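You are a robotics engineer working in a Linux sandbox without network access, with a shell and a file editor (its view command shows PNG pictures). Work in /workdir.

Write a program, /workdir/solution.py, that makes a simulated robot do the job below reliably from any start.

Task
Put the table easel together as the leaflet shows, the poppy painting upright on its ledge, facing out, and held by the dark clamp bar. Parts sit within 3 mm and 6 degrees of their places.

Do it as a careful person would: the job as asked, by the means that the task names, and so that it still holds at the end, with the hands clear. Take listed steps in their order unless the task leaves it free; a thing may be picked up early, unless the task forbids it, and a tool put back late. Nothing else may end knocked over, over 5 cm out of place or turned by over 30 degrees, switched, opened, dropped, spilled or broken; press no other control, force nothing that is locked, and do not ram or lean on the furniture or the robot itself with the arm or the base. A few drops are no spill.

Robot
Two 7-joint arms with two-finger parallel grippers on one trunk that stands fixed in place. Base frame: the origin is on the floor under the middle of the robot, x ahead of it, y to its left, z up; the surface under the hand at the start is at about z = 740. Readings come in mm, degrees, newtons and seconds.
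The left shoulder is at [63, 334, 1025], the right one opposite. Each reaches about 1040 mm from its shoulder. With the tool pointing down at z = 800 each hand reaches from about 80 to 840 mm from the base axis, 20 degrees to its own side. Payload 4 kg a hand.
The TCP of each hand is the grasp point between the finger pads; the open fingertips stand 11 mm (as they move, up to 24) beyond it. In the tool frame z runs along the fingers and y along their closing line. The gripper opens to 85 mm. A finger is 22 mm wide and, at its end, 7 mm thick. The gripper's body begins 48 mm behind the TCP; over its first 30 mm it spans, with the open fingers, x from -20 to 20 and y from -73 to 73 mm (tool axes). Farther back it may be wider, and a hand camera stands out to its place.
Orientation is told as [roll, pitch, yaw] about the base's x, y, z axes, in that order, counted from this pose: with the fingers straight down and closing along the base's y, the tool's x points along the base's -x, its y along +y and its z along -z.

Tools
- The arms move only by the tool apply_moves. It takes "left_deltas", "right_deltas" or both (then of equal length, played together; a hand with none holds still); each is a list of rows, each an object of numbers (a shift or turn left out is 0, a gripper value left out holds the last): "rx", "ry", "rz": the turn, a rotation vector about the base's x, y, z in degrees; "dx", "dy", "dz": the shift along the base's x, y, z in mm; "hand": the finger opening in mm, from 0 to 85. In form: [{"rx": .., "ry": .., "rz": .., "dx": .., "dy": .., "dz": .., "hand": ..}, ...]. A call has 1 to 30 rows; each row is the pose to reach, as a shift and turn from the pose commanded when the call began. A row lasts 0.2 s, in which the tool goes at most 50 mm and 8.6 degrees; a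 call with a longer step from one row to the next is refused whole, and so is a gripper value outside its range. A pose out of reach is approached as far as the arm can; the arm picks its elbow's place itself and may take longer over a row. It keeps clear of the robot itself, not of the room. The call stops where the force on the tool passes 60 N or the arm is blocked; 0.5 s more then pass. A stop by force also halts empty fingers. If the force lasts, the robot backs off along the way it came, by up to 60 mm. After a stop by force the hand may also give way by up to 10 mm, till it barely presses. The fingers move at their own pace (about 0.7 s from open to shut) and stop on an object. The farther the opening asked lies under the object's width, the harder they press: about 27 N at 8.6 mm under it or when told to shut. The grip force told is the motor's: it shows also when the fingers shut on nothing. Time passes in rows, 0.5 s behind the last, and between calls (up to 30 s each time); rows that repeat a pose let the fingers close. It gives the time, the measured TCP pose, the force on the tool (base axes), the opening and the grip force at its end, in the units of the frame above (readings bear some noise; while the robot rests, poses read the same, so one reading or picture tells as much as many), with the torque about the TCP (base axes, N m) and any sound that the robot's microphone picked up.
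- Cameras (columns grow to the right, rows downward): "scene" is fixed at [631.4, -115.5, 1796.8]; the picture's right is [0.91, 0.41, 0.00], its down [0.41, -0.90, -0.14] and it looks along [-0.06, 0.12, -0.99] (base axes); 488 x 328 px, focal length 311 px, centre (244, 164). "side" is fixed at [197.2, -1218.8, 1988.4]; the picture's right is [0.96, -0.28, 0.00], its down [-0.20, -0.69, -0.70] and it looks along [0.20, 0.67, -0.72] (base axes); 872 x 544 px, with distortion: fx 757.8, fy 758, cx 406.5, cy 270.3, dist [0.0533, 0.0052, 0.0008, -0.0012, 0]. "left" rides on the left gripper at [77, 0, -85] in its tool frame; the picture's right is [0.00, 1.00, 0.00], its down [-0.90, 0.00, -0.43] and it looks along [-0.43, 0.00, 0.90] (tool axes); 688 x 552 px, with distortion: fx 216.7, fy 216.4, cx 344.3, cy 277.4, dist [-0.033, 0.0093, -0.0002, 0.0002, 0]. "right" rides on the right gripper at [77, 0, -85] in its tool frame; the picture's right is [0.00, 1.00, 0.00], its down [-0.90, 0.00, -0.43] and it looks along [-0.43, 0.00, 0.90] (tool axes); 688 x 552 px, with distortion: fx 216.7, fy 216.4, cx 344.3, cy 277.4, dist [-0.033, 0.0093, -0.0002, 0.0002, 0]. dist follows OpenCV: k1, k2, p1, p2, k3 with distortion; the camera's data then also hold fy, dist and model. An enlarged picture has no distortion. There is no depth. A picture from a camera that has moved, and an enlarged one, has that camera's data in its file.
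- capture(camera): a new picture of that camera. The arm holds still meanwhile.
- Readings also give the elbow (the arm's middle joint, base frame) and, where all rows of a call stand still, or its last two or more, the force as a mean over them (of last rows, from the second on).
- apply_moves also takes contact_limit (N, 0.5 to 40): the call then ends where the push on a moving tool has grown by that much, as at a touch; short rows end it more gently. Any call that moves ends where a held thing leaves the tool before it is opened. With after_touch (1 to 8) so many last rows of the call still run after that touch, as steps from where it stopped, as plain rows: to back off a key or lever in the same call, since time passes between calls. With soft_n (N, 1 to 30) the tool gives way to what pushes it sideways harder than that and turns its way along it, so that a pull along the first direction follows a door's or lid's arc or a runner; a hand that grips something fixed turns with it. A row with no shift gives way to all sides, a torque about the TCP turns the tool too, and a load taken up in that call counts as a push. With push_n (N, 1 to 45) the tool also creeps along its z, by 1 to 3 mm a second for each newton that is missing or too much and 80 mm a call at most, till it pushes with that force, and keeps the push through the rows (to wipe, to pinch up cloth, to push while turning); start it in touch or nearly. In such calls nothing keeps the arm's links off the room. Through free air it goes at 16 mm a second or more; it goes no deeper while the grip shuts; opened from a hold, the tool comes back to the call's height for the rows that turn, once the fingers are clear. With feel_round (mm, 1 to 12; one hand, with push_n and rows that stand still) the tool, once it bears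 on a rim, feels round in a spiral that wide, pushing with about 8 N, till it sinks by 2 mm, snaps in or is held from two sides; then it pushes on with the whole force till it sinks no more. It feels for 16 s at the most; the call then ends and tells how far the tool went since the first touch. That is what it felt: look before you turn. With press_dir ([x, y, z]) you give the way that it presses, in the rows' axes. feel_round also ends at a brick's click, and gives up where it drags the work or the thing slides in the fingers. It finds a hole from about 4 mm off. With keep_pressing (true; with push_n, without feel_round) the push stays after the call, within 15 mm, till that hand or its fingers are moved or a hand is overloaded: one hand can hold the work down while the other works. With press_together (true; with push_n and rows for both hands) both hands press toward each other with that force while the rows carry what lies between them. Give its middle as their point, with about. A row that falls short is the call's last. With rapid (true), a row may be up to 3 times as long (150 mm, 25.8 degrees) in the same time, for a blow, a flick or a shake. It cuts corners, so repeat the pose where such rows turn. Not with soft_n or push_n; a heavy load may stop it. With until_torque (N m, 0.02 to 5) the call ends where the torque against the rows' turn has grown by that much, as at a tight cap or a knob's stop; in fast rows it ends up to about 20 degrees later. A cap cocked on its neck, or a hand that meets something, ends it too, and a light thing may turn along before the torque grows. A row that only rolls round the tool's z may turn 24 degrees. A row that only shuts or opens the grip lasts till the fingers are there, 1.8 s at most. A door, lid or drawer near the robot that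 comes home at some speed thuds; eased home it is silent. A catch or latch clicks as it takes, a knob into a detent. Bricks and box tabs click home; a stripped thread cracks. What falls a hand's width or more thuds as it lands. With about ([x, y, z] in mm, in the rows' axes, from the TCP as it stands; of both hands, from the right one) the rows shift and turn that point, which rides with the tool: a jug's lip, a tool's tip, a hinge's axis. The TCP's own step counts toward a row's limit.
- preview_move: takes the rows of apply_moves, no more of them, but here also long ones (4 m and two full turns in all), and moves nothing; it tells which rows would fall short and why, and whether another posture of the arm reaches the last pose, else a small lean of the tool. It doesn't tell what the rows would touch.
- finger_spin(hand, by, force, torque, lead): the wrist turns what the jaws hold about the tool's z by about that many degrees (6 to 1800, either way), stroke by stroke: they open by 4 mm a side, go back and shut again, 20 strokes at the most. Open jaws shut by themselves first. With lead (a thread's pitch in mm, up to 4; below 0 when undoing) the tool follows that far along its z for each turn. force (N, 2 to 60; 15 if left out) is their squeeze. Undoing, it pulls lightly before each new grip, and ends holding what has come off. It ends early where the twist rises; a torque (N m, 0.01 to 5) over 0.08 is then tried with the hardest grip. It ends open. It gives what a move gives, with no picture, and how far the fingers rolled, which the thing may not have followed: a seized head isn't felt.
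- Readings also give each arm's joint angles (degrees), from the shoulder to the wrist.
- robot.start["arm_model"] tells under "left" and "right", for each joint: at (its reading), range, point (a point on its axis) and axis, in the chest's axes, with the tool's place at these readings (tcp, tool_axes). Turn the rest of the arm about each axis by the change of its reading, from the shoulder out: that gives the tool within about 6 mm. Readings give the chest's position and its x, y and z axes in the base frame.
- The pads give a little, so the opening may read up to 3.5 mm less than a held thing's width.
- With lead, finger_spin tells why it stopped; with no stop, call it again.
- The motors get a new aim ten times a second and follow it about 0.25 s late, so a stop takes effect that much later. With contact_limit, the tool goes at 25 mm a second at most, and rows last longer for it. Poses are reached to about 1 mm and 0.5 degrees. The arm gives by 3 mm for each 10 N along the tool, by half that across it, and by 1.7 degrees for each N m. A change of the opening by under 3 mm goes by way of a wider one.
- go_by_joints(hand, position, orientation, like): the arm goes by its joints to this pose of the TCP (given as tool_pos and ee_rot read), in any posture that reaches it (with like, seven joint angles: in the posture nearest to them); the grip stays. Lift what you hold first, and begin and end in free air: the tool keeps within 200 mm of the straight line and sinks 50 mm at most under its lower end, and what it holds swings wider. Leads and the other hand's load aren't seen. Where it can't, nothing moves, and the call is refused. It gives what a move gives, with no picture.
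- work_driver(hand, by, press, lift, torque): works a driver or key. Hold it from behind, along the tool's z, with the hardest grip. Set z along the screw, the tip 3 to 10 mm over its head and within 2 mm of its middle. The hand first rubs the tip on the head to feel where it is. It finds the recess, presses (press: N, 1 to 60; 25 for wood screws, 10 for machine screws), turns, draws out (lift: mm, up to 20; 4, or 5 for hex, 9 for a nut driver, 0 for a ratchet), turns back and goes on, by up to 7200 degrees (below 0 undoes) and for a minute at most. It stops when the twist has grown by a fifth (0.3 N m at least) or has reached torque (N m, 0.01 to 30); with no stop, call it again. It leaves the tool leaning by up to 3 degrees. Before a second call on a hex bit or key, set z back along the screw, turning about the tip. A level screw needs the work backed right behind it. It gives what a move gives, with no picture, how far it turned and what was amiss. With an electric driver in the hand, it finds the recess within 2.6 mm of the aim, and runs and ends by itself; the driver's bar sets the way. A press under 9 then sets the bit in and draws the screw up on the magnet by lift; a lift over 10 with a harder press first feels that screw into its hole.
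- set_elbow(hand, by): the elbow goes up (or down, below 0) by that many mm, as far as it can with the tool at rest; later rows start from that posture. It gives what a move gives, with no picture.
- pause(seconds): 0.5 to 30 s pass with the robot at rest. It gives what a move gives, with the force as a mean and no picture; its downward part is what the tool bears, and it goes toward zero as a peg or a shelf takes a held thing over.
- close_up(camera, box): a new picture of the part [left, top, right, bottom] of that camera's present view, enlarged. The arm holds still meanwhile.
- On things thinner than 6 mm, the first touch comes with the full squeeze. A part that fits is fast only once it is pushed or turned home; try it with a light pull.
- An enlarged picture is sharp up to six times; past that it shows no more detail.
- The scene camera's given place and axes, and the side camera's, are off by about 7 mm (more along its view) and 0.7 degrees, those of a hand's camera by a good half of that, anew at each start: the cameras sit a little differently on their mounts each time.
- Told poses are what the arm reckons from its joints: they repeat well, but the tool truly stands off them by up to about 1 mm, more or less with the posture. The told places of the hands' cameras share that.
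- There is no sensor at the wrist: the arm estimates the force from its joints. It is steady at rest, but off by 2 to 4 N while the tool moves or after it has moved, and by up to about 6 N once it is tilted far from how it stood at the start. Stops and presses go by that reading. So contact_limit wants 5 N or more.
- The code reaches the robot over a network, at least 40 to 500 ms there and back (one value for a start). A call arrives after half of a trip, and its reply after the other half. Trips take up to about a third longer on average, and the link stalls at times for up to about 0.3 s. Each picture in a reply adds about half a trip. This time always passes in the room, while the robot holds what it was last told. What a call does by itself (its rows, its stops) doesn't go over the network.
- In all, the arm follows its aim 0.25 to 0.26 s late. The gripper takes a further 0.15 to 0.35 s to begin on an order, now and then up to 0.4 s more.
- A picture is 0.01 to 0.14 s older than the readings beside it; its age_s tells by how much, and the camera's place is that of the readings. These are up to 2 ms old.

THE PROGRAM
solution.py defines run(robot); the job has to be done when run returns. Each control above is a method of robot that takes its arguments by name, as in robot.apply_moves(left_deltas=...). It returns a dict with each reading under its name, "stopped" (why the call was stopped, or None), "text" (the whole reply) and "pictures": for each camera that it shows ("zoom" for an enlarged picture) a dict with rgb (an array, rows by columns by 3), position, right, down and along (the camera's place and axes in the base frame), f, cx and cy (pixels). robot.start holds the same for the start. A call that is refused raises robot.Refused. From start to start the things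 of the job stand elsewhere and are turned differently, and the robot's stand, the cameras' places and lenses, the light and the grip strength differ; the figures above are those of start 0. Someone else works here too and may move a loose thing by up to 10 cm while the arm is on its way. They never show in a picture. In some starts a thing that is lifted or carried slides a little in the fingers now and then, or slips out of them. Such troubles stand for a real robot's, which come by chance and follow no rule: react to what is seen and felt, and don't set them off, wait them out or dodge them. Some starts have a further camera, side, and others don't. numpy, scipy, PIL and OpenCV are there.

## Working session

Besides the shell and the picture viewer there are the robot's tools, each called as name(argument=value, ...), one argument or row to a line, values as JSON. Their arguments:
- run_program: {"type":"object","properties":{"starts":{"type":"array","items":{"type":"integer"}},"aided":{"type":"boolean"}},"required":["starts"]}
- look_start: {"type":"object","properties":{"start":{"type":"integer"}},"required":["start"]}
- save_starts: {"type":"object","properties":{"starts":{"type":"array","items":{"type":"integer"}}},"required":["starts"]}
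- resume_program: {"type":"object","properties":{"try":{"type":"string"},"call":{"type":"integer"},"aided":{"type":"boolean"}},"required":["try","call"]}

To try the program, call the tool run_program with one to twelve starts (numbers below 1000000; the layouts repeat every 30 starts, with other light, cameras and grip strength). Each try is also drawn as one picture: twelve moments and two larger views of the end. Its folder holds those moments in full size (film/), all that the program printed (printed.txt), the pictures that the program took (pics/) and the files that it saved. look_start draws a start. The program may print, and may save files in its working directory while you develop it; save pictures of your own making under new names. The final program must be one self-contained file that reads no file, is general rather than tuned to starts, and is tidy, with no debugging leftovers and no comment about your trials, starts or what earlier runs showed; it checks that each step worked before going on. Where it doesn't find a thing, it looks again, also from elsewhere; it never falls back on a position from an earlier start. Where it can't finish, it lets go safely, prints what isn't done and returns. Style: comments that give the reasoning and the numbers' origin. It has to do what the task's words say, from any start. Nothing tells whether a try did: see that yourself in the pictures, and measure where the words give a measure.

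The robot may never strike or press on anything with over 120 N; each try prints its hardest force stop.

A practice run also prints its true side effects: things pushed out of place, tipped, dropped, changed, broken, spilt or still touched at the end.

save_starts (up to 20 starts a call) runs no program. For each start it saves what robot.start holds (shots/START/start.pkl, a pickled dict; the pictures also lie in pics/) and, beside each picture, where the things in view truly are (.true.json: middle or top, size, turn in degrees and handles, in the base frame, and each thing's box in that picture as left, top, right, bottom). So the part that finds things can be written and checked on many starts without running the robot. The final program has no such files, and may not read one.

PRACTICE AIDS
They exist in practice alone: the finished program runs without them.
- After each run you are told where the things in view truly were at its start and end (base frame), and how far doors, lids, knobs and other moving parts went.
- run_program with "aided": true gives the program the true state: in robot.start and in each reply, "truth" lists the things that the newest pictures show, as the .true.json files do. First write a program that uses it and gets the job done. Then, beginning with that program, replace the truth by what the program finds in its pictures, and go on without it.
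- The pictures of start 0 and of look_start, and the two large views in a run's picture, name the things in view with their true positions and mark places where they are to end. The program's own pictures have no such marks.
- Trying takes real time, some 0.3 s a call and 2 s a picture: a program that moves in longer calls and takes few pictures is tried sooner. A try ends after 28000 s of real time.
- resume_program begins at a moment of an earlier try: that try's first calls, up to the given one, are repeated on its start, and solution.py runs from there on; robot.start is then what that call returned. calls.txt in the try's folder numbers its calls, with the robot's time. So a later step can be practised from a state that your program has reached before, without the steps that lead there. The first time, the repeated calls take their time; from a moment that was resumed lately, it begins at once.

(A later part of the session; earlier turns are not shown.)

```bash
cd /workdir && cat src/c_vision.py
```

```text
# ---------------------------------------------------------------------------
# Seeing: shapes are fitted to the edges in the hand cameras' pictures
# ---------------------------------------------------------------------------

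MOUNT_DOUBT = [4] * 3 + [0.8] * 3  # how far a camera sits off its told place
POSTURE_DOUBT = [0.3] * 3 + [0.07] * 3  # how far the arm's reckoning changes from posture to posture

# What is known of a thing beforehand: its pose, with six deviations (own axes) about a pivot.
Guess = collections.namedtuple("Guess", "shape pose doubt pivot")
# What the pictures say: its pose, the share of its outline that they bear out, and the samples in view.
Sighting = collections.namedtuple("Sighting", "pose support samples")


class View:
    """One picture by a hand's camera; blockers are the hands' (shape, pose) when it was taken."""

    def __init__(self, picture, hand, blockers):
        self.f, self.centre = picture["f"], np.array([picture["cx"], picture["cy"]]) - 0.5
        rgb = np.asarray(picture["rgb"])
        if "dist" in picture:
            ideal = np.array([[self.f, 0, self.centre[0]], [0, self.f, self.centre[1]], [0, 0, 1]])
            lens = ideal.copy()
            lens[1, 1] = picture["fy"]
            rgb = cv2.undistort(rgb, lens, np.asarray(picture["dist"], float), None, ideal)
        self.rgb = cv2.GaussianBlur(rgb.astype(np.float32), (0, 0), 0.7)
        self.size = np.array(rgb.shape[1::-1])
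        # The camera's axes are told more finely than the tool's angles.
        axes = Rotation.from_matrix(np.c_[picture["right"], picture["down"], picture["along"]]).as_matrix()
        self.tool = pose(axes @ MOUNT[:3, :3].T, hand.at[:3, 3])
        self.hand, self.blockers, self.jitter = hand, blockers, np.zeros(6)
        self.place()

    def place(self):
        self.camera = moved(self.tool @ self.hand.mount, self.jitter)

    def project(self, points):
        """Pixel positions and depths."""
        local = apply(inv(self.camera), points)
        return local[..., :2] / np.maximum(local[..., 2:], 1) * self.f + self.centre, local[..., 2]

    def contains(self, pixels, depth):
        return (depth > 30) & ((pixels > 4) & (pixels < self.size - 5)).all(-1)

    def colours(self, pixels):
        return cv2.remap(self.rgb, pixels.astype(np.float32), None, cv2.INTER_LINEAR, borderMode=cv2.BORDER_REPLICATE)


def visible_edges(view, shape, T, others):
    """The edge samples that should show: their numbers, their places on the shape, and which are outlines."""
    eye = apply(inv(T), view.camera[:3, 3])
    sight = unit(eye - shape.points)
    facing1, facing2 = (sight * shape.normal1).sum(1), (sight * shape.normal2).sum(1)
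    bend = (shape.normal1 * shape.normal2).sum(1)
    outline = facing1 * facing2 <= 0
    crease = (np.minimum(facing1, facing2) > 0.12) & (bend < 0.6)
    which = np.nonzero(np.where(shape.is_rim, facing1 > 0.25, outline | crease)
                       & (np.abs((sight * shape.tangents).sum(1)) < 0.985)
                       & view.contains(*view.project(apply(T, shape.points))))[0]
    which = which[~shape.hides(shape.points[which], eye, -0.15)]
    for things, grown in ((others, -0.15), (view.blockers, 1.0)):
        for other, O in things:
            rel = inv(O) @ T
            which = which[~other.hides(apply(rel, shape.points[which]), apply(rel, eye), grown)]
    # A rounded edge shows inside the sharp one: at the tangent if an outline, else mid-way round.
    middle = (shape.normal1 + shape.normal2)[which]
    across = unit(np.cross(sight[which], shape.tangents[which]))
    across *= np.sign((across * middle).sum(1, keepdims=True))
    out = np.where(outline[which, None], across, unit(middle))
    points = shape.points[which] + shape.rounding[which, None] * (out - middle / (1 + bend[which, None]))
    return which, points, (outline | shape.is_rim)[which]


class Trace:
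    """A shape's edges in one view, with the colour steps found across each, within reach mm."""

    def __init__(self, view, shape, T, others, reach):
        self.view = view
        which, self.points, self.outline = visible_edges(view, shape, T, others)
        if not len(which):
            return
        pixels, depth = view.project(apply(T, self.points))
        along = unit(view.project(apply(T, self.points + shape.tangents[which]))[0] - pixels)
        self.normal = along[:, ::-1] * (1, -1)
        self.scale = view.f / depth  # pixels a mm
        span = int(np.clip(reach * np.median(self.scale), 3, 90)) + 2
        steps = np.arange(-span, span + 1)
        line = pixels[:, None] + steps[:, None] * self.normal[:, None]
        profile = sum(view.colours(line + k * along[:, None]) for k in (-1.5, 0, 1.5)) / 3
        slope = np.linalg.norm(profile[:, 2:] - profile[:, :-2], axis=2) / 2
        before, here, after = slope[:, :-2], slope[:, 1:-1], slope[:, 2:]
        # Steps count by contrast, so that edges in the shade weigh as much as lit ones.
        contrast = here / (profile[:, 2:-2].mean(2) + 60)
        peaks = np.where((here >= before) & (here > after), contrast, 0)
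        best = np.argsort(-peaks, axis=1)[:, :5]
        fine = steps[2:-2] + 0.5 * (before - after) / np.minimum(before - 2 * here + after, -1e-6)
        self.found = np.take_along_axis(fine, best, 1) + (pixels * self.normal).sum(1, keepdims=True)
        self.strength = np.clip((np.take_along_axis(peaks, best, 1) - 0.02) / 0.06, 0, 1)
        # The samples of one edge share their errors: a long edge counts by the root of its length.
        edge = shape.edge[which]
        self.weight = np.where(self.outline, 1.0, 0.25) / np.sqrt(np.bincount(edge)[edge])

    def match(self, T, width):
        """Each sample's best step: how far off it is (pixels) and how well it agrees (0 to 1)."""
        pixels, _ = self.view.project(apply(T, self.points))
        miss = self.found - (pixels * self.normal).sum(1, keepdims=True)
        agree = self.strength / (1 + (miss / np.hypot(width * self.scale, 1.0)[:, None]) ** 2) ** 2
        best = agree.argmax(1)[:, None]
        return np.take_along_axis(miss, best, 1)[:, 0], np.take_along_axis(agree, best, 1)[:, 0]


def fit(views, guesses, others, reach, calibrated=()):
    """Fits the guessed things, up to reach mm off, to the views; others only hide them.

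    Robust least squares over the things' poses, a small shift of each view and the camera
    mounts of the hands that are to be calibrated. Gives a Sighting for each guess.
    """
    poses = [guess.pose for guess in guesses]
    blocks = np.arange(6 * (len(guesses) + len(views) + len(calibrated))).reshape(-1, 6)
    mounts = {hand: len(guesses) + len(views) + k for k, hand in enumerate(calibrated)}
    rad = np.pi / 180
    for width in [w for w in (16, 8, 4, 2) if w <= reach] + [1.0, 0.5]:
        placed = [(guess.shape, T) for guess, T in zip(guesses, poses)]
        traces = [(i, len(guesses) + v, Trace(view, *placed[i], others + placed[:i] + placed[i + 1:], 1.5 * width + 0.5))
                  for i in range(len(guesses)) for v, view in enumerate(views)]
        traces = [entry for entry in traces if len(entry[2].points)]
        for _ in range(4):
            H, b = np.zeros((blocks.size, blocks.size)), np.zeros(blocks.size)
            priors = [(gap(T @ shift(*guess.pivot), guess.pose @ shift(*guess.pivot)), guess.doubt, guess.pose[:3, :3])
                      for guess, T in zip(guesses, poses)]
            priors += [(-view.jitter, POSTURE_DOUBT, np.eye(3)) for view in views]
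            priors += [(gap(hand.mount, MOUNT), MOUNT_DOUBT, np.eye(3)) for hand in calibrated]
            for index, (miss, doubt, axes) in zip(blocks, priors):
                J = np.kron(np.eye(2), axes.T) / np.asarray(doubt, float)[:, None]
                H[np.ix_(index, index)] += J.T @ J
                b[index] += J.T @ J @ miss
            for i, v, trace in traces:
                camera, tool_axes = trace.view.camera, trace.view.tool[:3, :3]
                miss, agree = trace.match(poses[i], width)
                points = apply(poses[i], trace.points)
                local = apply(inv(camera), points)
                slope = np.c_[trace.normal, -(trace.normal * local[:, :2]).sum(1) / local[:, 2]]
                slope = slope * trace.scale[:, None] @ camera[:3, :3].T  # pixels a mm, base axes
                swing = np.cross(camera[:3, 3] - points, slope) * rad
                J = np.hstack([slope, np.cross(points - apply(poses[i], guesses[i].pivot), slope) * rad, -slope, swing])
                index = blocks[[i, v]].ravel()
                if trace.view.hand in mounts:
                    J = np.hstack([J, -slope @ tool_axes, swing @ tool_axes])
                    index = np.r_[index, blocks[mounts[trace.view.hand]]]
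                weight = trace.weight * agree / (0.7 ** 2 + (0.3 * width * trace.scale) ** 2)
                H[np.ix_(index, index)] += J.T @ (J * weight[:, None])
                b[index] += J.T @ (weight * miss)
            step = np.linalg.solve(H, b).reshape(-1, 6)
            poses = [moved(T @ shift(*guess.pivot), g) @ inv(shift(*guess.pivot))
                     for guess, T, g in zip(guesses, poses, step)]
            for hand, k in mounts.items():
                hand.mount = moved(hand.mount, step[k])
            for view, g in zip(views, step[len(guesses):]):
                view.jitter = view.jitter + g
                view.place()
    sightings = []
    for i, T in enumerate(poses):
        borne_out, total, samples = 0.0, 1e-9, 0
        for trace in (trace for k, _, trace in traces if k == i):
            weight = trace.weight * trace.outline
            borne_out += weight @ (trace.match(T, 1.0)[1] > 0.2)
            total, samples = total + weight.sum(), samples + trace.outline.sum()
        sightings.append(Sighting(T, borne_out / total, samples))
    DEV.fitted(views, guesses, others, sightings, H)  #DEV
    for view in views:
        view.jitter = np.zeros(6)
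        view.place()
    return sightings


def edge_maps(view, blur, known):
    """For eight directions of an edge's normal: how strong a colour step lies within blur pixels.

    Steps that the known things account for are left out.
    """
    explained = np.zeros(view.rgb.shape[:2], np.uint8)
    for shape, T in known:
        which, points, _ = visible_edges(view, shape, T, [thing for thing in known if thing[1] is not T])
        ends = [view.project(apply(T, points + way * shape.tangents[which]))[0] for way in (-2, 2)]
        cv2.polylines(explained, np.stack(ends, 1).round().astype(np.int32), False, 1, 3)
    dx, dy = (cv2.Sobel(view.rgb, cv2.CV_32F, *order, scale=1 / 8) for order in ((1, 0), (0, 1)))
    light = view.rgb.mean(2) + 60
    maps = []
    for angle in np.arange(8) * np.pi / 8:
        across = np.linalg.norm(dx * np.cos(angle) + dy * np.sin(angle), axis=2)
        along = np.linalg.norm(dy * np.cos(angle) - dx * np.sin(angle), axis=2)
        strength = np.clip(((across - 1.5 * along) / light - 0.02) / 0.08, 0, 1).astype(np.float32)
        strength[explained > 0] = 0
        spread = cv2.dilate(strength, cv2.getStructuringElement(cv2.MORPH_ELLIPSE, (2 * int(blur / 2) + 1,) * 2))
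        maps.append(cv2.GaussianBlur(spread, (0, 0), blur / 2))
    return np.array(maps)


def wooden(rgb):
    """Wood, even dark or overexposed, is a quarter redder than blue; the table and the board are not."""
    return rgb[..., 0] > 1.22 * rgb[..., 2] + 4


def likely_poses(views, shape, stance, area, known, count):
    """Coarse search for a shape that rests on one side (stance) in a level area (its corners), at any yaw.

    Compares the edges of its upper faces with the first view's on a grid; the best places then
    slide along that view's rays, and all the views choose their height.
    """
    upward = np.maximum(shape.normal1 @ stance[2, :3], shape.normal2 @ stance[2, :3])
    sideways = np.minimum(shape.normal1 @ stance[2, :3], shape.normal2 @ stance[2, :3])
    which = np.nonzero((upward > 0.1) & (sideways < 0.1))[0]
    which = which[::max(1, len(which) // 60)]
    corners = apply(stance, shape.corners)
    low, high = corners.min(0), corners.max(0)
    top = np.r_[(low + high)[:2] / 2, high[2]]
    points, tangents = apply(stance, shape.points[which]) - top, shape.tangents[which] @ stance[:3, :3].T
    pitch = np.clip(shape.radius / 20, 2.5, 10)
    maps = [edge_maps(view, max(1.5, 0.8 * pitch * view.f / view.project(area.mean(0))[1]), known) for view in views]

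    def look_up(view, spots):
        pixels, depth = view.project(spots)
        return np.clip(pixels.round().astype(int), 0, view.size - 1), view.contains(pixels, depth)

    def score(v, spots, yaw):
        view, R = views[v], turn(z=yaw)
        samples = spots[:, None] + apply(R, points)
        pixels, inside = look_up(view, samples)
        ahead = view.project(samples + apply(R, tangents))[0] - view.project(samples)[0]
        way = np.round(np.arctan2(ahead[..., 0], -ahead[..., 1]) * 8 / np.pi).astype(int) % 8
        return np.where(inside, maps[v][way, pixels[..., 1], pixels[..., 0]], 0.15).mean(1)

    xs, ys = (np.arange(area[:, k].min(), area[:, k].max(), pitch) for k in (0, 1))
    spots = np.array([(x, y, area[0, 2] + high[2] - low[2]) for x in xs for y in ys])
    pixels, keep = look_up(views[0], spots)
    if shape is not PAINTING:
        keep &= wooden(views[0].rgb[pixels[:, 1], pixels[:, 0]])
    spots = spots[keep]
    if not len(spots):
        return []
    yaws = np.arange(0, 360, 5 if shape.radius > 50 else 15)
    scores = np.array([score(0, spots, yaw) for yaw in yaws])
    found = []
    while len(found) < 6 * count and scores.max() > 0.15:
        y, s = np.unravel_index(scores.argmax(), scores.shape)
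        scores[np.ix_(np.abs((yaws - yaws[y] + 180) % 360 - 180) <= 2 * yaws[1],
                      np.linalg.norm(spots - spots[s], axis=1) < 2.5 * pitch)] = 0
        ray = views[0].camera[:3, 3] - spots[s]
        rises = np.arange(-12, 41, 3.0)
        slid = spots[s] + rises[:, None] * ray / ray[2]
        joint = np.mean([score(v, slid, yaws[y]) for v in range(len(views))], 0) - np.abs(rises) / 1000
        found.append((joint.max(), shift(*slid[joint.argmax()]) @ turn(z=yaws[y]) @ shift(*-top) @ stance))
    return [T for _, T in sorted(found, key=lambda entry: -entry[0])[:count]]
```

```bash
cd /workdir && cat src/d_kin.py src/e_hand.py
```

```text
# ---------------------------------------------------------------------------
# The arm's kinematics, to choose postures that stay clear of the joint limits
# ---------------------------------------------------------------------------


class Chain:
    def __init__(self, model, chest):
        self.zero = np.array(model["at"], float)
        self.low, self.high = np.array(model["range"], float).T
        self.points = apply(chest, model["point"])
        self.axes = unit(model["axis"]) @ chest[:3, :3].T
        axes = Rotation.from_matrix(np.array(model["tool_axes"]).T).as_matrix()
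        self.tool = chest @ pose(axes, model["tcp"])
        self.cross = np.array([np.cross(np.eye(3), a) for a in self.axes])

    def forward(self, q):
        """For rows of joint angles: tool poses, joint points and joint axes."""
        angle = np.radians(q - self.zero)[:, :, None, None]
        turns = np.eye(3) + np.sin(angle) * self.cross + (1 - np.cos(angle)) * (self.cross @ self.cross)
        R, t = np.tile(np.eye(3), (len(q), 1, 1)), np.zeros((len(q), 3))
        points, axes = [], []
        for i in range(7):
            points.append(R @ self.points[i] + t)
            axes.append(R @ self.axes[i])
            R = R @ turns[:, i]
            t = points[-1] - R @ self.points[i]
        T = np.tile(np.eye(4), (len(q), 1, 1))
        T[:, :3, :3], T[:, :3, 3] = R, t
        return T @ self.tool, np.stack(points, 1), np.stack(axes, 1)

    def solve(self, goal, q, rounds):
        """Damped least squares from each row of q; gives the angles and which rows got there."""
        for _ in range(rounds):
            T, points, axes = self.forward(q)
            # 300 mm (the wrist-to-tool length) weigh as much as one radian.
            miss = np.c_[(goal[:3, 3] - T[:, :3, 3]) / 300,
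                         np.radians(rotvec(goal[:3, :3] @ T[:, :3, :3].transpose(0, 2, 1)))]
            Jt = np.concatenate([np.cross(axes, T[:, None, :3, 3] - points) / 300, axes], 2)
            step = (Jt @ np.linalg.solve(Jt.transpose(0, 2, 1) @ Jt + 1e-3 * np.eye(6), miss[..., None]))[..., 0]
            step /= np.maximum(1, np.abs(step).max(1, keepdims=True) / 0.5)
            q = np.clip(q + np.degrees(step), self.low, self.high)
        return q, np.linalg.norm(miss, axis=1) < 0.01

    def strain(self, q):
        """Grows near joint limits and the straight wrist, and with a low or inward elbow."""
        room = np.minimum(q - self.low, self.high - q)
        elbow = self.forward(q)[1][:, 3]
        outward = elbow[:, 1] * np.sign(self.points[0, 1])
        return ((np.maximum(0, 1 - room / 30) ** 2).sum(1) * 10
                + np.maximum(0, 1 - np.abs(q[:, 5]) / 25) ** 2 * 5
                + np.maximum(0, 1 - (elbow[:, 2] - self.points[1, 2]) / 400) ** 2 * 5
                + np.maximum(0, 1 - outward / 330) ** 2 * 5)

    def postures(self, path):
        """Postures at path[0] from which the whole path can be followed, with their strain, best first."""
        seeds = np.array([[a, 35, b, 90, c, d, e]
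                          for a, b in ((-40, -60), (0, -30), (20, 0), (40, 30), (80, 60))
                          for c, d in ((0, 60), (90, 60), (-90, 60), (0, -50))
                          for e in (-120, 0, 120)], float)
        first, ok = self.solve(path[0], seeds, 30)
        first = first[ok]
        worst = self.follow(first, path) if len(first) else np.zeros(0)
        order = [i for i in np.argsort(worst) if np.isfinite(worst[i])]
        return first[order], worst[order]

    def follow(self, q, path):
        """Tracks a path from each row of q, as the arm does. Gives the worst strains (inf where it falls short)."""
        worst, at_first = np.zeros(len(q)), self.strain(q)
        for T in through(path, 60, 15):
            q, ok = self.solve(T, q, 4)
            strain = self.strain(q)
            at_first = np.minimum(at_first, strain)  # getting out of a strained posture is no strain
            worst = np.where(ok, np.maximum(worst, strain * (strain > at_first + 1)), np.inf)
            if np.isinf(worst).all():
                break
        return np.maximum(worst, self.strain(q))


# ---------------------------------------------------------------------------
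# One arm: moves in absolute poses, its fingers and its camera
# ---------------------------------------------------------------------------


class Setback(Exception):
    """A step didn't work out; it may be tried again."""


class Hand:
    def __init__(self, robot, readings, name):
        self.robot, self.readings, self.name = robot, readings, name
        self.side = 1 if name == "left" else -1
        chest = pose(np.array(readings["chest axes"]).T, readings["chest position"])
        self.chain = Chain(readings["arm_model"][name], chest)
        self.lens = readings["pictures"][name]
        self.mount = MOUNT
        self.aim = self.at  # the commanded pose, from which a call's rows count
        self.load = None  # the part in the fingers
        self.hold = None  # its pose in the tool frame

    def reading(self, key):
        return np.array(self.readings[f"{self.name}_{key}"], float)

    @property
    def at(self):
        axes = Rotation.from_euler("xyz", self.reading("ee_rot"), degrees=True).as_matrix()
        return pose(axes, self.reading("tool_pos")) @ DOWN

    @property
    def opening(self):
        return float(self.reading("opening"))

    @property
    def shape(self):
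        return hand_shape(int(np.clip(round(self.opening), 0, 85)))

    def movers(self):
        return [(self.shape, np.eye(4))] + ([(self.load.shape, self.hold)] if self.load else [])

    def rows(self, poses, opening=None):
        rows, before = [], np.zeros(3)
        for T in poses:
            row = gap(self.aim, T)
            # Past half a turn the rotation vector has to go on growing, not flip.
            row[3:] = before = min(row[3:], row[3:] - 360 * unit(row[3:]), key=lambda r: np.linalg.norm(r - before))
            rows.append(dict(zip(("dx", "dy", "dz", "rx", "ry", "rz"), row.tolist())))
            if opening is not None:
                rows[-1]["hand"] = float(opening)
        return {f"{self.name}_deltas": rows}

    def reaches(self, path):
        """Asks the robot, which also knows where its trunk and its other arm are."""
        turns = [B for A, B in zip(path, path[1:]) if sum(apart(A, B)) > 0.1] + path[-1:]
        return "fall short" not in self.robot.preview_move(**self.rows(turns[:30]))["text"]

    def play(self, poses, opening=None, **options):
        """Runs through the poses, one a row if that isn't too long. Gives why it was stopped, or None."""
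        poses = through([self.aim] + poses, 48, 8.3)
        for first in range(0, len(poses), 30):
            batch = poses[first:first + 30]
            reply = self.robot.apply_moves(**self.rows(batch, opening), **options)
            self.readings.update(reply)
            self.aim = self.at if reply["stopped"] else batch[-1]
            if reply["stopped"]:
                return reply["stopped"]
        return None

    def move(self, path, opening=None, pace=1.0):
        """Through free air along the path, easing off and in so that the arm is at rest afterwards."""
        dense = [self.aim] + through([self.aim] + path, 4.6 * pace, 0.8 * pace)  # tenths of a row
        last, marks = len(dense) - 1, [0]
        while marks[-1] < last:
            marks.append(marks[-1] + max(1, min(10, marks[-1] + 3, (last - marks[-1] + 1) // 2)))
        stopped = self.play([dense[i] for i in marks[1:] + [last]], opening)
        if stopped:
            raise Setback(f"the {self.name} arm was stopped: {stopped}")
        dist, angle = apart(self.at, path[-1])
        if dist > 5 or angle > 3:
            self.aim = self.at
            raise Setback(f"the {self.name} arm fell short")

    def feel(self, goal, newtons, step=5.0):
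        """Goes slowly until the push has grown by so much. Gives why it was stopped, or None."""
        return self.play(between(self.aim, goal, step, 1.0) + [goal], contact_limit=newtons)

    def press(self, direction, newtons):
        """Pushes with up to that force, then eases off. Against a stop the arm yields 0.6 mm a newton."""
        if not self.feel(shift(*(0.7 * newtons * direction)) @ self.aim, max(5, newtons), 2.0):
            self.play([shift(*(gap(self.aim, self.at)[:3] @ direction * direction)) @ self.aim])

    def grip(self, opening):
        self.play([self.aim] * 3, opening)

    def change_posture(self, goal, angles):
        orientation = Rotation.from_matrix((goal @ DOWN)[:3, :3]).as_euler("xyz", degrees=True)
        self.readings.update(self.robot.go_by_joints(hand=self.name, position=goal[:3, 3].tolist(),
                                                     orientation=orientation.tolist(), like=angles.tolist()))
        self.aim = self.at

    def picture(self, points):
        """An enlarged picture that frames the points, six times at most: past that it shows no more."""
        local = apply(inv(self.at @ self.mount), points)
        flat = np.clip(local[:, :2] / np.maximum(local[:, 2:], 1), -1.7, 1.7)
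        k1, k2 = self.lens.get("dist", (0, 0))[:2]
        r2 = (flat ** 2).sum(1, keepdims=True)
        size = np.array(self.lens["rgb"].shape[1::-1])
        pixels = flat * (1 + k1 * r2 + k2 * r2 ** 2) * self.lens["f"] + (self.lens["cx"], self.lens["cy"])
        low, high = np.clip(pixels.min(0), 0, size), np.clip(pixels.max(0), 0, size)
        half = size / 2 * np.clip(((high - low) / size).max(), 1 / 6, 0.9)
        middle = np.clip((low + high) / 2, half, size - half)
        frame = np.r_[middle - half, middle + half].round().astype(int).tolist()
        return self.robot.close_up(camera=self.name, box=frame)["pictures"]["zoom"]


def viewpoint(eye, azimuth, elevation, roll):
    """The tool pose that has the camera at eye and points down from that azimuth and elevation.

    With no roll the camera is on the hand's underside, or on the azimuth's side of an upright hand.
    """
    return shift(*eye) @ turn(z=azimuth - 180) @ turn(y=elevation - 90) @ DOWN @ turn(z=roll) @ shift(*-MOUNT[:3, 3])
```

```bash
cd /workdir && cat src/f_bench.py src/g_survey.py
```

```text
# ---------------------------------------------------------------------------
# The bench: what lies where, and how a hand gets about without touching it
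# ---------------------------------------------------------------------------

EASY = 12.0  # the highest strain (see Chain.strain) that a planned posture may have


class Part:
    def __init__(self, name, shape):
        self.name, self.shape = name, shape
        self.pose = None  # None while it isn't known
        self.fitted = False  # whether it has its place in the easel


def swing(A, B, long_way=False):
    """Poses from A to B: the tool's axis tilts the short way while the tool spins about it."""
    axis = np.cross(A[:3, 2], B[:3, 2])
    tilt = unit(axis) * np.degrees(np.arctan2(np.linalg.norm(axis), A[:3, 2] @ B[:3, 2]))
    spin = rotvec((turn(*tilt) @ A)[:3, :3].T @ B[:3, :3])[2]
    spin -= 360 * np.sign(spin) * long_way
    n = int(1 + max(abs(spin), np.linalg.norm(tilt)) / 25)
    return [moved(A, np.r_[B[:3, 3] - A[:3, 3], tilt] * t) @ turn(z=spin * t) for t in np.arange(n + 1) / n]


def raised(T, level):
    return shift(z=max(0, level - T[2, 3])) @ T


def room(movers, T, obstacles, far=30.0):
    """How far things that ride with a tool at T (each a shape and its pose in the tool frame) are from obstacles."""
    return min(clearance(shape, T @ hold, *thing, far) for shape, hold in movers for thing in obstacles)


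def levelled(T, z):
    """Upright at that height, with the same yaw."""
    return shift(*T[:2, 3], z) @ turn(z=np.degrees(np.arctan2(-T[0, 1], T[1, 1])))


def facing_robot(T):
    """For a shape that is alike from both sides: with its x away from the robot."""
    return T @ turn(z=180 * (T[0, 0] < 0))


class Bench:
    def __init__(self, robot):
        self.robot = robot
        readings = dict(robot.start)
        self.hands = [Hand(robot, readings, "right"), Hand(robot, readings, "left")]
        self.board, self.base = Part("drawing board", BOARD), Part("base", BASE)
        self.posts = [Part("post", POST), Part("post", POST)]
        self.pegs = [Part("peg", PEG), Part("peg", PEG)]
        self.ledge, self.painting = Part("ledge", LEDGE), Part("painting", PAINTING)
        self.clamp, self.rail = Part("clamp bar", CLAMP), Part("top rail", RAIL)
        # Large parts come first: once they are known, their edges can't be taken for a smaller one's.
        self.parts = [self.board, self.base, self.ledge, *self.posts, self.painting, self.clamp, self.rail, *self.pegs]
        self.board.pose = shift(500, 0, 740)  # until it is seen: on the table, mid-way in the arms' reach
        self.steps = leaflet_steps(self)
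        self.leaflet_back = 0.0

    def settle(self):
        """The base stands level on the board, and what is fitted goes with it."""
        if self.base.pose is not None:
            self.base.pose = levelled(facing_robot(self.base.pose), self.board.pose[2, 3])
        for step in self.steps:
            if step.part.fitted:
                step.part.pose = None if self.base.pose is None else step.seat()

    def other(self, hand):
        return self.hands[hand is self.hands[0]]

    def things(self, without=()):
        """Shape and pose of all known parts, held ones too."""
        for hand in self.hands:
            if hand.load:
                hand.load.pose = hand.at @ hand.hold
        return [(part.shape, part.pose) for part in self.parts if part.pose is not None and part not in without]

    def obstacles(self, hand, without=()):
        other = self.other(hand)
        return self.things([hand.load, *without]) + [(other.shape, other.at), (TABLE, self.board.pose),
                                                     (LEAFLET, self.board.pose @ shift(x=self.leaflet_back))]

    def route(self, movers, start, goal, obstacles, long_way):
        """The lowest way from start to goal that leaves 25 mm of room, or as much as its ends have."""
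        lowest = min(start[2, 3], goal[2, 3])
        leaving, arriving = (min(25, room(movers, T, obstacles) - 2) for T in (start, goal))
        for level in np.arange(lowest, max(lowest, self.board.pose[2, 3] + 460) + 1, 35):
            across = swing(raised(start, level), raised(goal, level), long_way)
            legs = ((across, 25), ([start, across[0]], min(8, leaving)), ([across[-1], goal], min(8, arriving)))
            if all(room(movers, T, obstacles) >= wanted for leg, wanted in legs for T in through(leg, 20, 6)):
                return [start] + across + [goal]
        return None

    def go_by_rows(self, hand, paths, opening, limit):
        """Goes to the beginning of the easiest path with a strain under the limit. Gives its number, or None."""
        joints = hand.reading("joint angles")[None]
        options = []
        for (k, path), long_way in itertools.product(enumerate(paths), (False, True)):
            way = swing(hand.at, path[0], long_way)
            strain = hand.chain.follow(joints, way + path)[0]
            if strain < limit:
                options.append((strain + 0.4 * len(way) + 0.3 * k, k, long_way))
        for _, k, long_way in sorted(options)[:8]:
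            way = self.route(hand.movers(), hand.at, paths[k][0], self.obstacles(hand), long_way)
            if way and hand.chain.follow(joints, way + paths[k])[0] < 1.5 * limit and hand.reaches(way + paths[k]):
                hand.move(way[1:], opening, 0.6 if hand.load else 1.0)
                return k
        return None

    def travel(self, hand, paths, opening=None):
        """Goes to the beginning of one of the paths (best first) that the arm can follow. Gives its number, or None.

        If none suits the arm's present posture, it takes up another where it parks, far from everything.
        """
        k = self.go_by_rows(hand, paths, opening, EASY)
        if k is not None:
            return k
        options = []
        for k, path in enumerate(paths[:12]):
            start = min(self.parking(hand), key=lambda T: apart(T, path[0])[1])
            postures, strains = hand.chain.postures(swing(start, path[0]) + path)
            if len(postures) and strains[0] < 1.5 * EASY:
                options.append((strains[0] + 0.3 * k, start, postures[0]))
        if not options:
            return None
        log('posture change', hand.name, min(options, key=lambda option: option[0])[::2])  #DEV
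        self.park(hand)
        hand.change_posture(*min(options, key=lambda option: option[0])[1:])
        return self.go_by_rows(hand, paths, opening, 2 * EASY)

    def parking(self, hand):
        """Upright poses in front of the hand's own shoulder, well above the finished easel."""
        spot = hand.chain.points[1] * (1, 1, 0) + (380, 70 * hand.side, self.board.pose[2, 3] + 340)
        return [shift(*spot) @ turn(z=-yaw * hand.side) @ DOWN for yaw in (135, 90, 180, 45, 225, 0, 270, 315)]

    def park(self, hand):
        spots = self.parking(hand)
        if apart(hand.at, spots[0])[0] > 20:
            if self.go_by_rows(hand, [[T] for T in spots], None, np.inf) is None:
                raise Setback(f"the {hand.name} arm finds no way back")
        if hand.opening < 80 and not hand.load:
            hand.grip(85)

    def face(self, hand, target, directions, distance, rolls=(180, 90, -90, 0)):
        """Brings the camera to that distance from the target, in one of the directions (azimuth, elevation)."""
        obstacles, other = self.obstacles(hand), self.other(hand)
        # The lens is wide: the hand may stand more upright than the line of sight, most so when side-on.
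        steeper = {180: 10, 90: 38, -90: 38, 0: 10}
        goals = []
        for (azimuth, elevation), roll in itertools.product(directions, rolls):
            eye = apply(shift(*target) @ turn(z=azimuth) @ turn(y=-elevation), (distance, 0, 0))
            T = viewpoint(eye, azimuth, min(90, elevation + steeper[roll]), roll)
            if room(hand.movers(), T, obstacles) > 25 and clearance(hand.shape, T, other.shape, other.at, 70) > 60:
                goals.append([T])
        return self.travel(hand, goals) is not None

    def view(self, hand, points, margin=0.0):
        """An enlarged picture of the points and of margin mm around them."""
        points = (np.reshape(points, (-1, 1, 3)) + margin * np.vstack([np.eye(3), -np.eye(3)])).reshape(-1, 3)
        return View(hand.picture(points), hand, [(each.shape, each.at) for each in self.hands])


# ---------------------------------------------------------------------------
# Finding things
# ---------------------------------------------------------------------------

SEEN = 0.68  # a true fit has this share of its outline borne out, a chance one less
LEVEL = [0.1, 0.1]  # doubt in roll and pitch for what stands on the table

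# The sides on which a part may rest, the usual one first.
STANCES = {BASE: [np.eye(4)], POST: [turn(x=90), turn(y=90)], PEG: [np.eye(4), turn(x=-90)],
           LEDGE: [np.eye(4)], CLAMP: [np.eye(4)], RAIL: [np.eye(4), turn(y=90)], PAINTING: [np.eye(4)]}


def doubt(T, shift_mm, tilt, yaw):
    """Deviations in a part's own axes, from those about the level and the upright axes."""
    return np.r_[[shift_mm] * 3, np.where(np.abs(T[2, :3]) > 0.7, yaw, tilt)]


def best_of(sightings):
    return max(filter(None, sightings), key=lambda sighting: sighting.support, default=None)


class Survey(Bench):
    def spot_base(self, views, area):
        """Roughly, with the cameras as told. Gives whether the base is in the views."""
        sightings = [fit([view], [Guess(BASE, T, [15, 15, 8, *LEVEL, 5], BASE.middle)], [], 8)[0]
                     for view in views for T in likely_poses([view], BASE, np.eye(4), area, [], 4)]
        best = best_of(seen for seen in sightings if seen.support > SEEN and seen.samples > 150)
        log('base', [(round(float(s.support), 2), int(s.samples)) for s in sightings], best and best.pose[:3, 3])  #DEV
        if best:
            self.base.pose = facing_robot(best.pose)
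        return best is not None

    def find_base(self, views):
        """In the views at hand, else from other places high above the table."""
        area = apply(shift(z=self.board.pose[2, 3]), box(200, 800, -300, 300, 0, 0))
        if self.spot_base(views, area):
            return
        for x, hand in itertools.product((450, 600), self.hands):
            self.park(self.other(hand))
            self.face(hand, np.array([x, 0, area[0, 2]]), [(90 * hand.side, 75)], 450)
            if self.spot_base([self.view(hand, area)], area):
                return
        raise Setback("the easel's base isn't to be seen")

    def calibrate(self, hand, earlier):
        """Views of the base with the hand turned and leaning in different ways tell how its camera sits.

        Gives those views, or none if they don't agree, as when the base was moved meanwhile.
        """
        self.park(self.other(hand))
        views, outer = [], 90 * hand.side
        for azimuth, elevation, roll in ((outer, 40, 0), (180, 50, 180), (-outer, 50, 180), (0, 85, 0)):
            middle = apply(self.base.pose, BASE.middle)
            if self.face(hand, middle, [(azimuth, elevation), (azimuth, min(90, elevation + 15))], 270, [roll]):
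                views.append(self.view(hand, apply(self.base.pose, BASE.corners), 50))
        for reach, seen in ((16, views), (4, earlier + views)):
            guesses = [Guess(BASE, self.base.pose, [10, 10, 10, *LEVEL, 3], BASE.middle)]
            self.base.pose = fit(seen, guesses, [], reach, {view.hand: None for view in seen})[0].pose
        guesses = [Guess(BASE, self.base.pose, [0.1] * 6, BASE.middle)]
        DEV.show('calib')  #DEV
        supports = [fit([view], guesses, [], 1)[0].support for view in earlier + views]
        log('calib', hand.name, gap(MOUNT, hand.mount), self.base.pose[:3, 3], np.array(supports))  #DEV
        return views if len(views) > 2 and min(supports) > SEEN else []

    def look_down(self, spot, half):
        """Two views from above of the square that reaches half mm around a spot of the board, and its corners."""
        hand = self.hands[int(spot[1] > 0)]
        hand = self.other(hand) if hand.load else hand
        self.park(self.other(hand))
        middle = self.board.pose @ shift(*spot)
        views = []
        for azimuth in (180, 0):
            self.face(hand, middle[:3, 3], [(azimuth, 78), (azimuth, 86)], 400, [90, -90])
            views.append(self.view(hand, apply(middle, box(-half, half, -0.8 * half, 0.8 * half, 0, 0))))
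        return views, apply(middle, box(-half, half, -half, half, 0, 0))

    def review(self, views):
        """Brings what lies in the views up to date; a loose part that isn't borne out is missing."""
        guess = Guess(BOARD, self.board.pose, [15, 15, 0.01, 0.01, 0.01, 3], BOARD.middle)
        seen = fit(views, [guess], self.things([self.board]), 16)[0]
        log('board', seen.pose[:3, 3], round(seen.support, 2), seen.samples)  #DEV
        if seen.support > SEEN:
            self.board.pose = seen.pose
        for part in self.parts[1:]:
            if part.pose is not None and not part.fitted and all(hand.load is not part for hand in self.hands):
                seen = self.refit(part, views, Guess(part.shape, part.pose, doubt(part.pose, 1, 1, 2), part.shape.middle))
                DEV.compare(part, seen, 'review')  #DEV
                if seen.samples > 100:
                    part.pose = seen.pose if seen.support > SEEN else None
        self.settle()

    def refit(self, part, views, guess):
        """The part's sighting near the guess. A wide reach may stray, so it has to do clearly better."""
        near, wide = (fit(views, [guess], self.things([part]), reach)[0] for reach in (4, 16))
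        return wide if wide.support > near.support + 0.03 else near

    def search(self, part, views, area, stances):
        """The best sighting of the part in the views, or None."""
        known = self.things([part])
        sightings = []
        for stance in stances:
            for T in likely_poses(views, part.shape, stance, area, known, 4):
                seen = fit(views, [Guess(part.shape, T, doubt(T, 8, 10, 6), part.shape.middle)], known, 8)[0]
                # It has to rest on something, and not reach into it.
                room = min(clearance(part.shape, seen.pose, *thing) for thing in known + [(TABLE, self.board.pose)])
                log('   cand', part.name, apply(seen.pose, part.shape.middle), round(seen.support, 2), seen.samples, round(room, 1))  #DEV
                if seen.support > SEEN and seen.samples > 100 and abs(room) < 4:
                    sightings.append(seen)
        return best_of(sightings)

    def find_missing(self, near=None):
        """Looks over stretch after stretch, first around the point given, until all parts are known."""
        rounds = [([(-20, -220), (-20, 220)], 240), ([(-100, 0)], 130), ([(0, -400), (0, 0), (0, 400)], 240)]
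        spots = [(x, y) for x in (-100, 100) for y in (-300, -100, 100, 300)]
        if near is not None:
            near = apply(inv(self.board.pose), near)[:2]
            rounds = [([near], 240), ([near], 130)] + rounds
            spots.sort(key=lambda spot: np.linalg.norm(spot - near))
        for k, (stretch, half) in enumerate(rounds + [([spot], 130) for spot in spots]):
            def missing():  # a peg shows well enough only in the small squares
                return [part for part in self.parts if part.pose is None and not part.fitted
                        and (part.shape is PEG) == (half < 200)]

            if k and not missing():
                continue
            looks = [self.look_down(spot, half) for spot in stretch]
            self.review([view for views, _ in looks for view in views])
            for stances in (slice(1), slice(1, None)):
                for part in missing():
                    seen = best_of(self.search(part, *look, STANCES[part.shape][stances]) for look in looks)
                    part.pose = seen and seen.pose
                    self.settle()
                    DEV.compare(part, seen, 'found')  #DEV
            DEV.scene([view for views, _ in looks for view in views], self)  #DEV
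        # Of two like parts, the left one goes to the left.
        for left, right in (self.posts, self.pegs):
            if not left.fitted and all(hand.load is None for hand in self.hands) and right.pose is not None:
                if left.pose is None or left.pose[1, 3] < right.pose[1, 3]:
                    left.pose, right.pose = right.pose, left.pose

    def survey(self):
        blockers = [(hand.shape, hand.at) for hand in self.hands]
        self.find_base([View(hand.lens, hand, blockers) for hand in self.hands])
        self.board.pose = self.base.pose  # the base is set out in the board's middle
        for _ in range(3):
            views = self.calibrate(self.hands[0], [])
            if views and self.calibrate(self.hands[1], views):
                break
            for hand in self.hands:
                hand.mount = MOUNT
            self.find_base([])
        else:
            raise Setback("the views of the base don't agree")
        self.board.pose = levelled(self.board.pose, self.base.pose[2, 3])
        self.find_missing()
```

```bash
cd /workdir && cat src/h_steps.py
```

```text
# ---------------------------------------------------------------------------
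# The leaflet's steps: where each part belongs, and how it may be held on the way there
# ---------------------------------------------------------------------------

SOCKET_Z, FOOT_Z = 38.0, 4.0  # the mouth and the floor of the base's sockets
TIP_Z, SHOULDER_Z = 258.0, 240.0  # on a post
HALF_TURNS = [np.eye(4), turn(z=180), turn(x=180), turn(y=180)]


def pinch(x, y, z, side, tilt, width):
    """The tool closing along a part's x, with the middle of its fingertips' end at x, y, z.

    It leans out to one side by tilt, with the camera on that side.
    """
    return shift(x, y, z) @ turn(x=-side * tilt) @ turn(z=-90 * side) @ DOWN @ shift(z=-fingertip(width))


class Step:
    way = np.array([0.0, 0.0, -1.0])  # in which the part goes in, in the easel's axes
    side = None  # of the hand that has to do it, if only one can
    push = 8.0  # N, to bring it home
    hover = 30.0  # mm before its mouth, where it is first looked at
    # From where the other hand watches, best first: so far round to its own side, and so high (degrees).
    sights = [(10, 20), (25, 25), (40, 30), (40, 45)]
    # Where to try if it catches (mm, across its way): steps of a little less than the tightest joint's play.
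    asides = 0.45 * np.array([(0, 0), (0, 0), (0, 1), (0, -1), (1, 0), (-1, 0), (1, 1), (-1, -1), (1, -1), (-1, 1)])

    def __init__(self, bench, part, carriers):
        self.bench, self.part, self.carriers = bench, part, carriers
        self.title = part.name

    @property
    def rims(self):
        """How far short of its seat the part meets edges on which it may catch."""
        return [self.depth]

    def alike(self):
        """The poses that the part can't be told from."""
        return [self.part.pose]

    def direction(self):
        return self.bench.base.pose[:3, :3] @ self.way

    def short_of_seat(self, mm):
        return shift(*(-mm * self.direction())) @ self.seat()


class PostStep(Step):
    width, depth, push = 20, SOCKET_Z - FOOT_Z, 6.0
    sights = [(20, 30), (40, 40), (40, 55)]

    def __init__(self, bench, part, side):
        super().__init__(bench, part, [bench.base])
        self.side, self.title = side, ("right post", "left post")[side > 0]

    def seat(self):
        return self.bench.base.pose @ shift(0, self.side * POST_Y, FOOT_Z)

    def mouths(self):
        return apply(self.seat(), [(0, 0, self.depth)])

    def alike(self):
        return [self.part.pose @ S for S in HALF_TURNS[:2]]

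    def grasps(self, side):
        # Held at a slant, a lying post comes upright by half a turn of the wrist.
        return [pinch(0, -side * (12 - 11 * np.cos(np.radians(tilt))), z, side, tilt, self.width)
                for z in (82, 100, 120) for tilt in (50, 45, 55, 40, 60)]


class PegStep(Step):
    width, depth, push, hover = 14, 18.0, 4.0, 14.0
    asides = 2.5 * Step.asides  # its round tip finds the hole from 1.5 mm off
    leans = (-25, 25)  # the peg is round: turned about its axis, the hand leans past the post

    def __init__(self, bench, part, post, side):
        super().__init__(bench, part, [post, bench.base])
        self.side, self.title = side, ("right peg", "left peg")[side > 0]
        self.way = np.array([0.0, -side, 0.0])

    @property
    def rims(self):
        return [self.depth - 5]  # a tip that catches is 2 mm in, and the post gives by 3 mm

    def seat(self):
        return self.carriers[0].pose @ shift(0, 7 * self.side, HOLE_Z) @ turn(z=90 - 90 * self.side)

    def mouths(self):
        return apply(self.seat(), [(0, 0, 0)])

    def alike(self):
        # Any side of it may be up. The highlight on its brass pin blurs its tilt and height: it lies level.
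        at, along = self.part.pose[:3, 3].copy(), self.part.pose[:3, 1]
        on_board = self.bench.board.pose[2, 3] + 7
        if abs(at[2] - on_board) < 4:
            at[2] = on_board
        level = shift(*at) @ turn(z=np.degrees(np.arctan2(-along[0], along[1])))
        return [level @ turn(y=-lean) for lean in self.leans]

    def grasps(self, side):
        return [turn(y=lean) @ pinch(0, 12.3, -1.0, 1, 13, self.width) for lean in self.leans]


class BarStep(Step):
    """A bar that goes over both posts, down to a height above their feet."""

    def __init__(self, bench, part, height):
        super().__init__(bench, part, bench.posts)
        self.height, self.depth = height, TIP_Z - height
        self.width = round(np.ptp(part.shape.corners[:, 0]))

    @property
    def rims(self):
        return [height - self.height for height in (TIP_Z, SHOULDER_Z) if height > self.height]

    def short_of_seat(self, mm):
        left, right = (post.pose @ shift(z=self.height + mm) for post in self.carriers)
        up = self.bench.base.pose[:3, 2]
        back = unit(np.cross(left[:3, 3] - right[:3, 3], up))
        return pose(np.c_[back, np.cross(up, back), up], (left + right)[:3, 3] / 2)

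    def seat(self):
        return self.short_of_seat(0)

    def mouths(self):
        return np.array([apply(post.pose, (0, 0, TIP_Z)) for post in self.carriers])

    def alike(self):
        return [self.part.pose @ S for S in HALF_TURNS[:4 if self.part.shape is RAIL else 1]]

    def grasps(self, side):
        x = self.part.shape.middle[0]
        if self.part.shape is LEDGE:
            # Low between the posts there is no room for the camera: the hand leans in from outside.
            return [pinch(x, way * y, 3, way, tilt, self.width)
                    for way in (side, -side) for y, tilt in ((90, 20),)]
        return [pinch(x, way * y, z, way, 0, self.width)
                for y in (0, 20, -20) for z in (2.5, 6) for way in (side, -side)]


class PaintingStep(Step):
    width, depth, push = 10, 14.0, 4.0
    sights = [(65, 35), (45, 45), (80, 45)]

    def seat(self):
        # In the ledge's groove, leaning back so far that it settles against the posts.
        return self.bench.ledge.pose @ shift(-35.9, 0, 14.8) @ turn(y=9)

    def mouths(self):
        return apply(self.seat(), [(0, -90, 10), (0, 90, 10)])

    def alike(self):
        return [self.part.pose @ turn(z=180 * (self.part.pose[0, 0] < 0))]

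    def grasps(self, side):
        return [pinch(0, way * y, 100, way, 0, self.width) for y in (0, 15) for way in (side, -side)]


def leaflet_steps(bench):
    sides = (1, -1)
    on_pegs = HOLE_Z + 7  # the pegs' heads are 14 mm thick
    on_painting = on_pegs + 14 + 120  # the groove's floor, and the painting
    return ([PostStep(bench, post, side) for post, side in zip(bench.posts, sides)]
            + [PegStep(bench, peg, post, side) for peg, post, side in zip(bench.pegs, bench.posts, sides)]
            + [BarStep(bench, bench.ledge, on_pegs), PaintingStep(bench, bench.painting, [bench.ledge]),
               BarStep(bench, bench.clamp, on_painting), BarStep(bench, bench.rail, SHOULDER_Z)])
```

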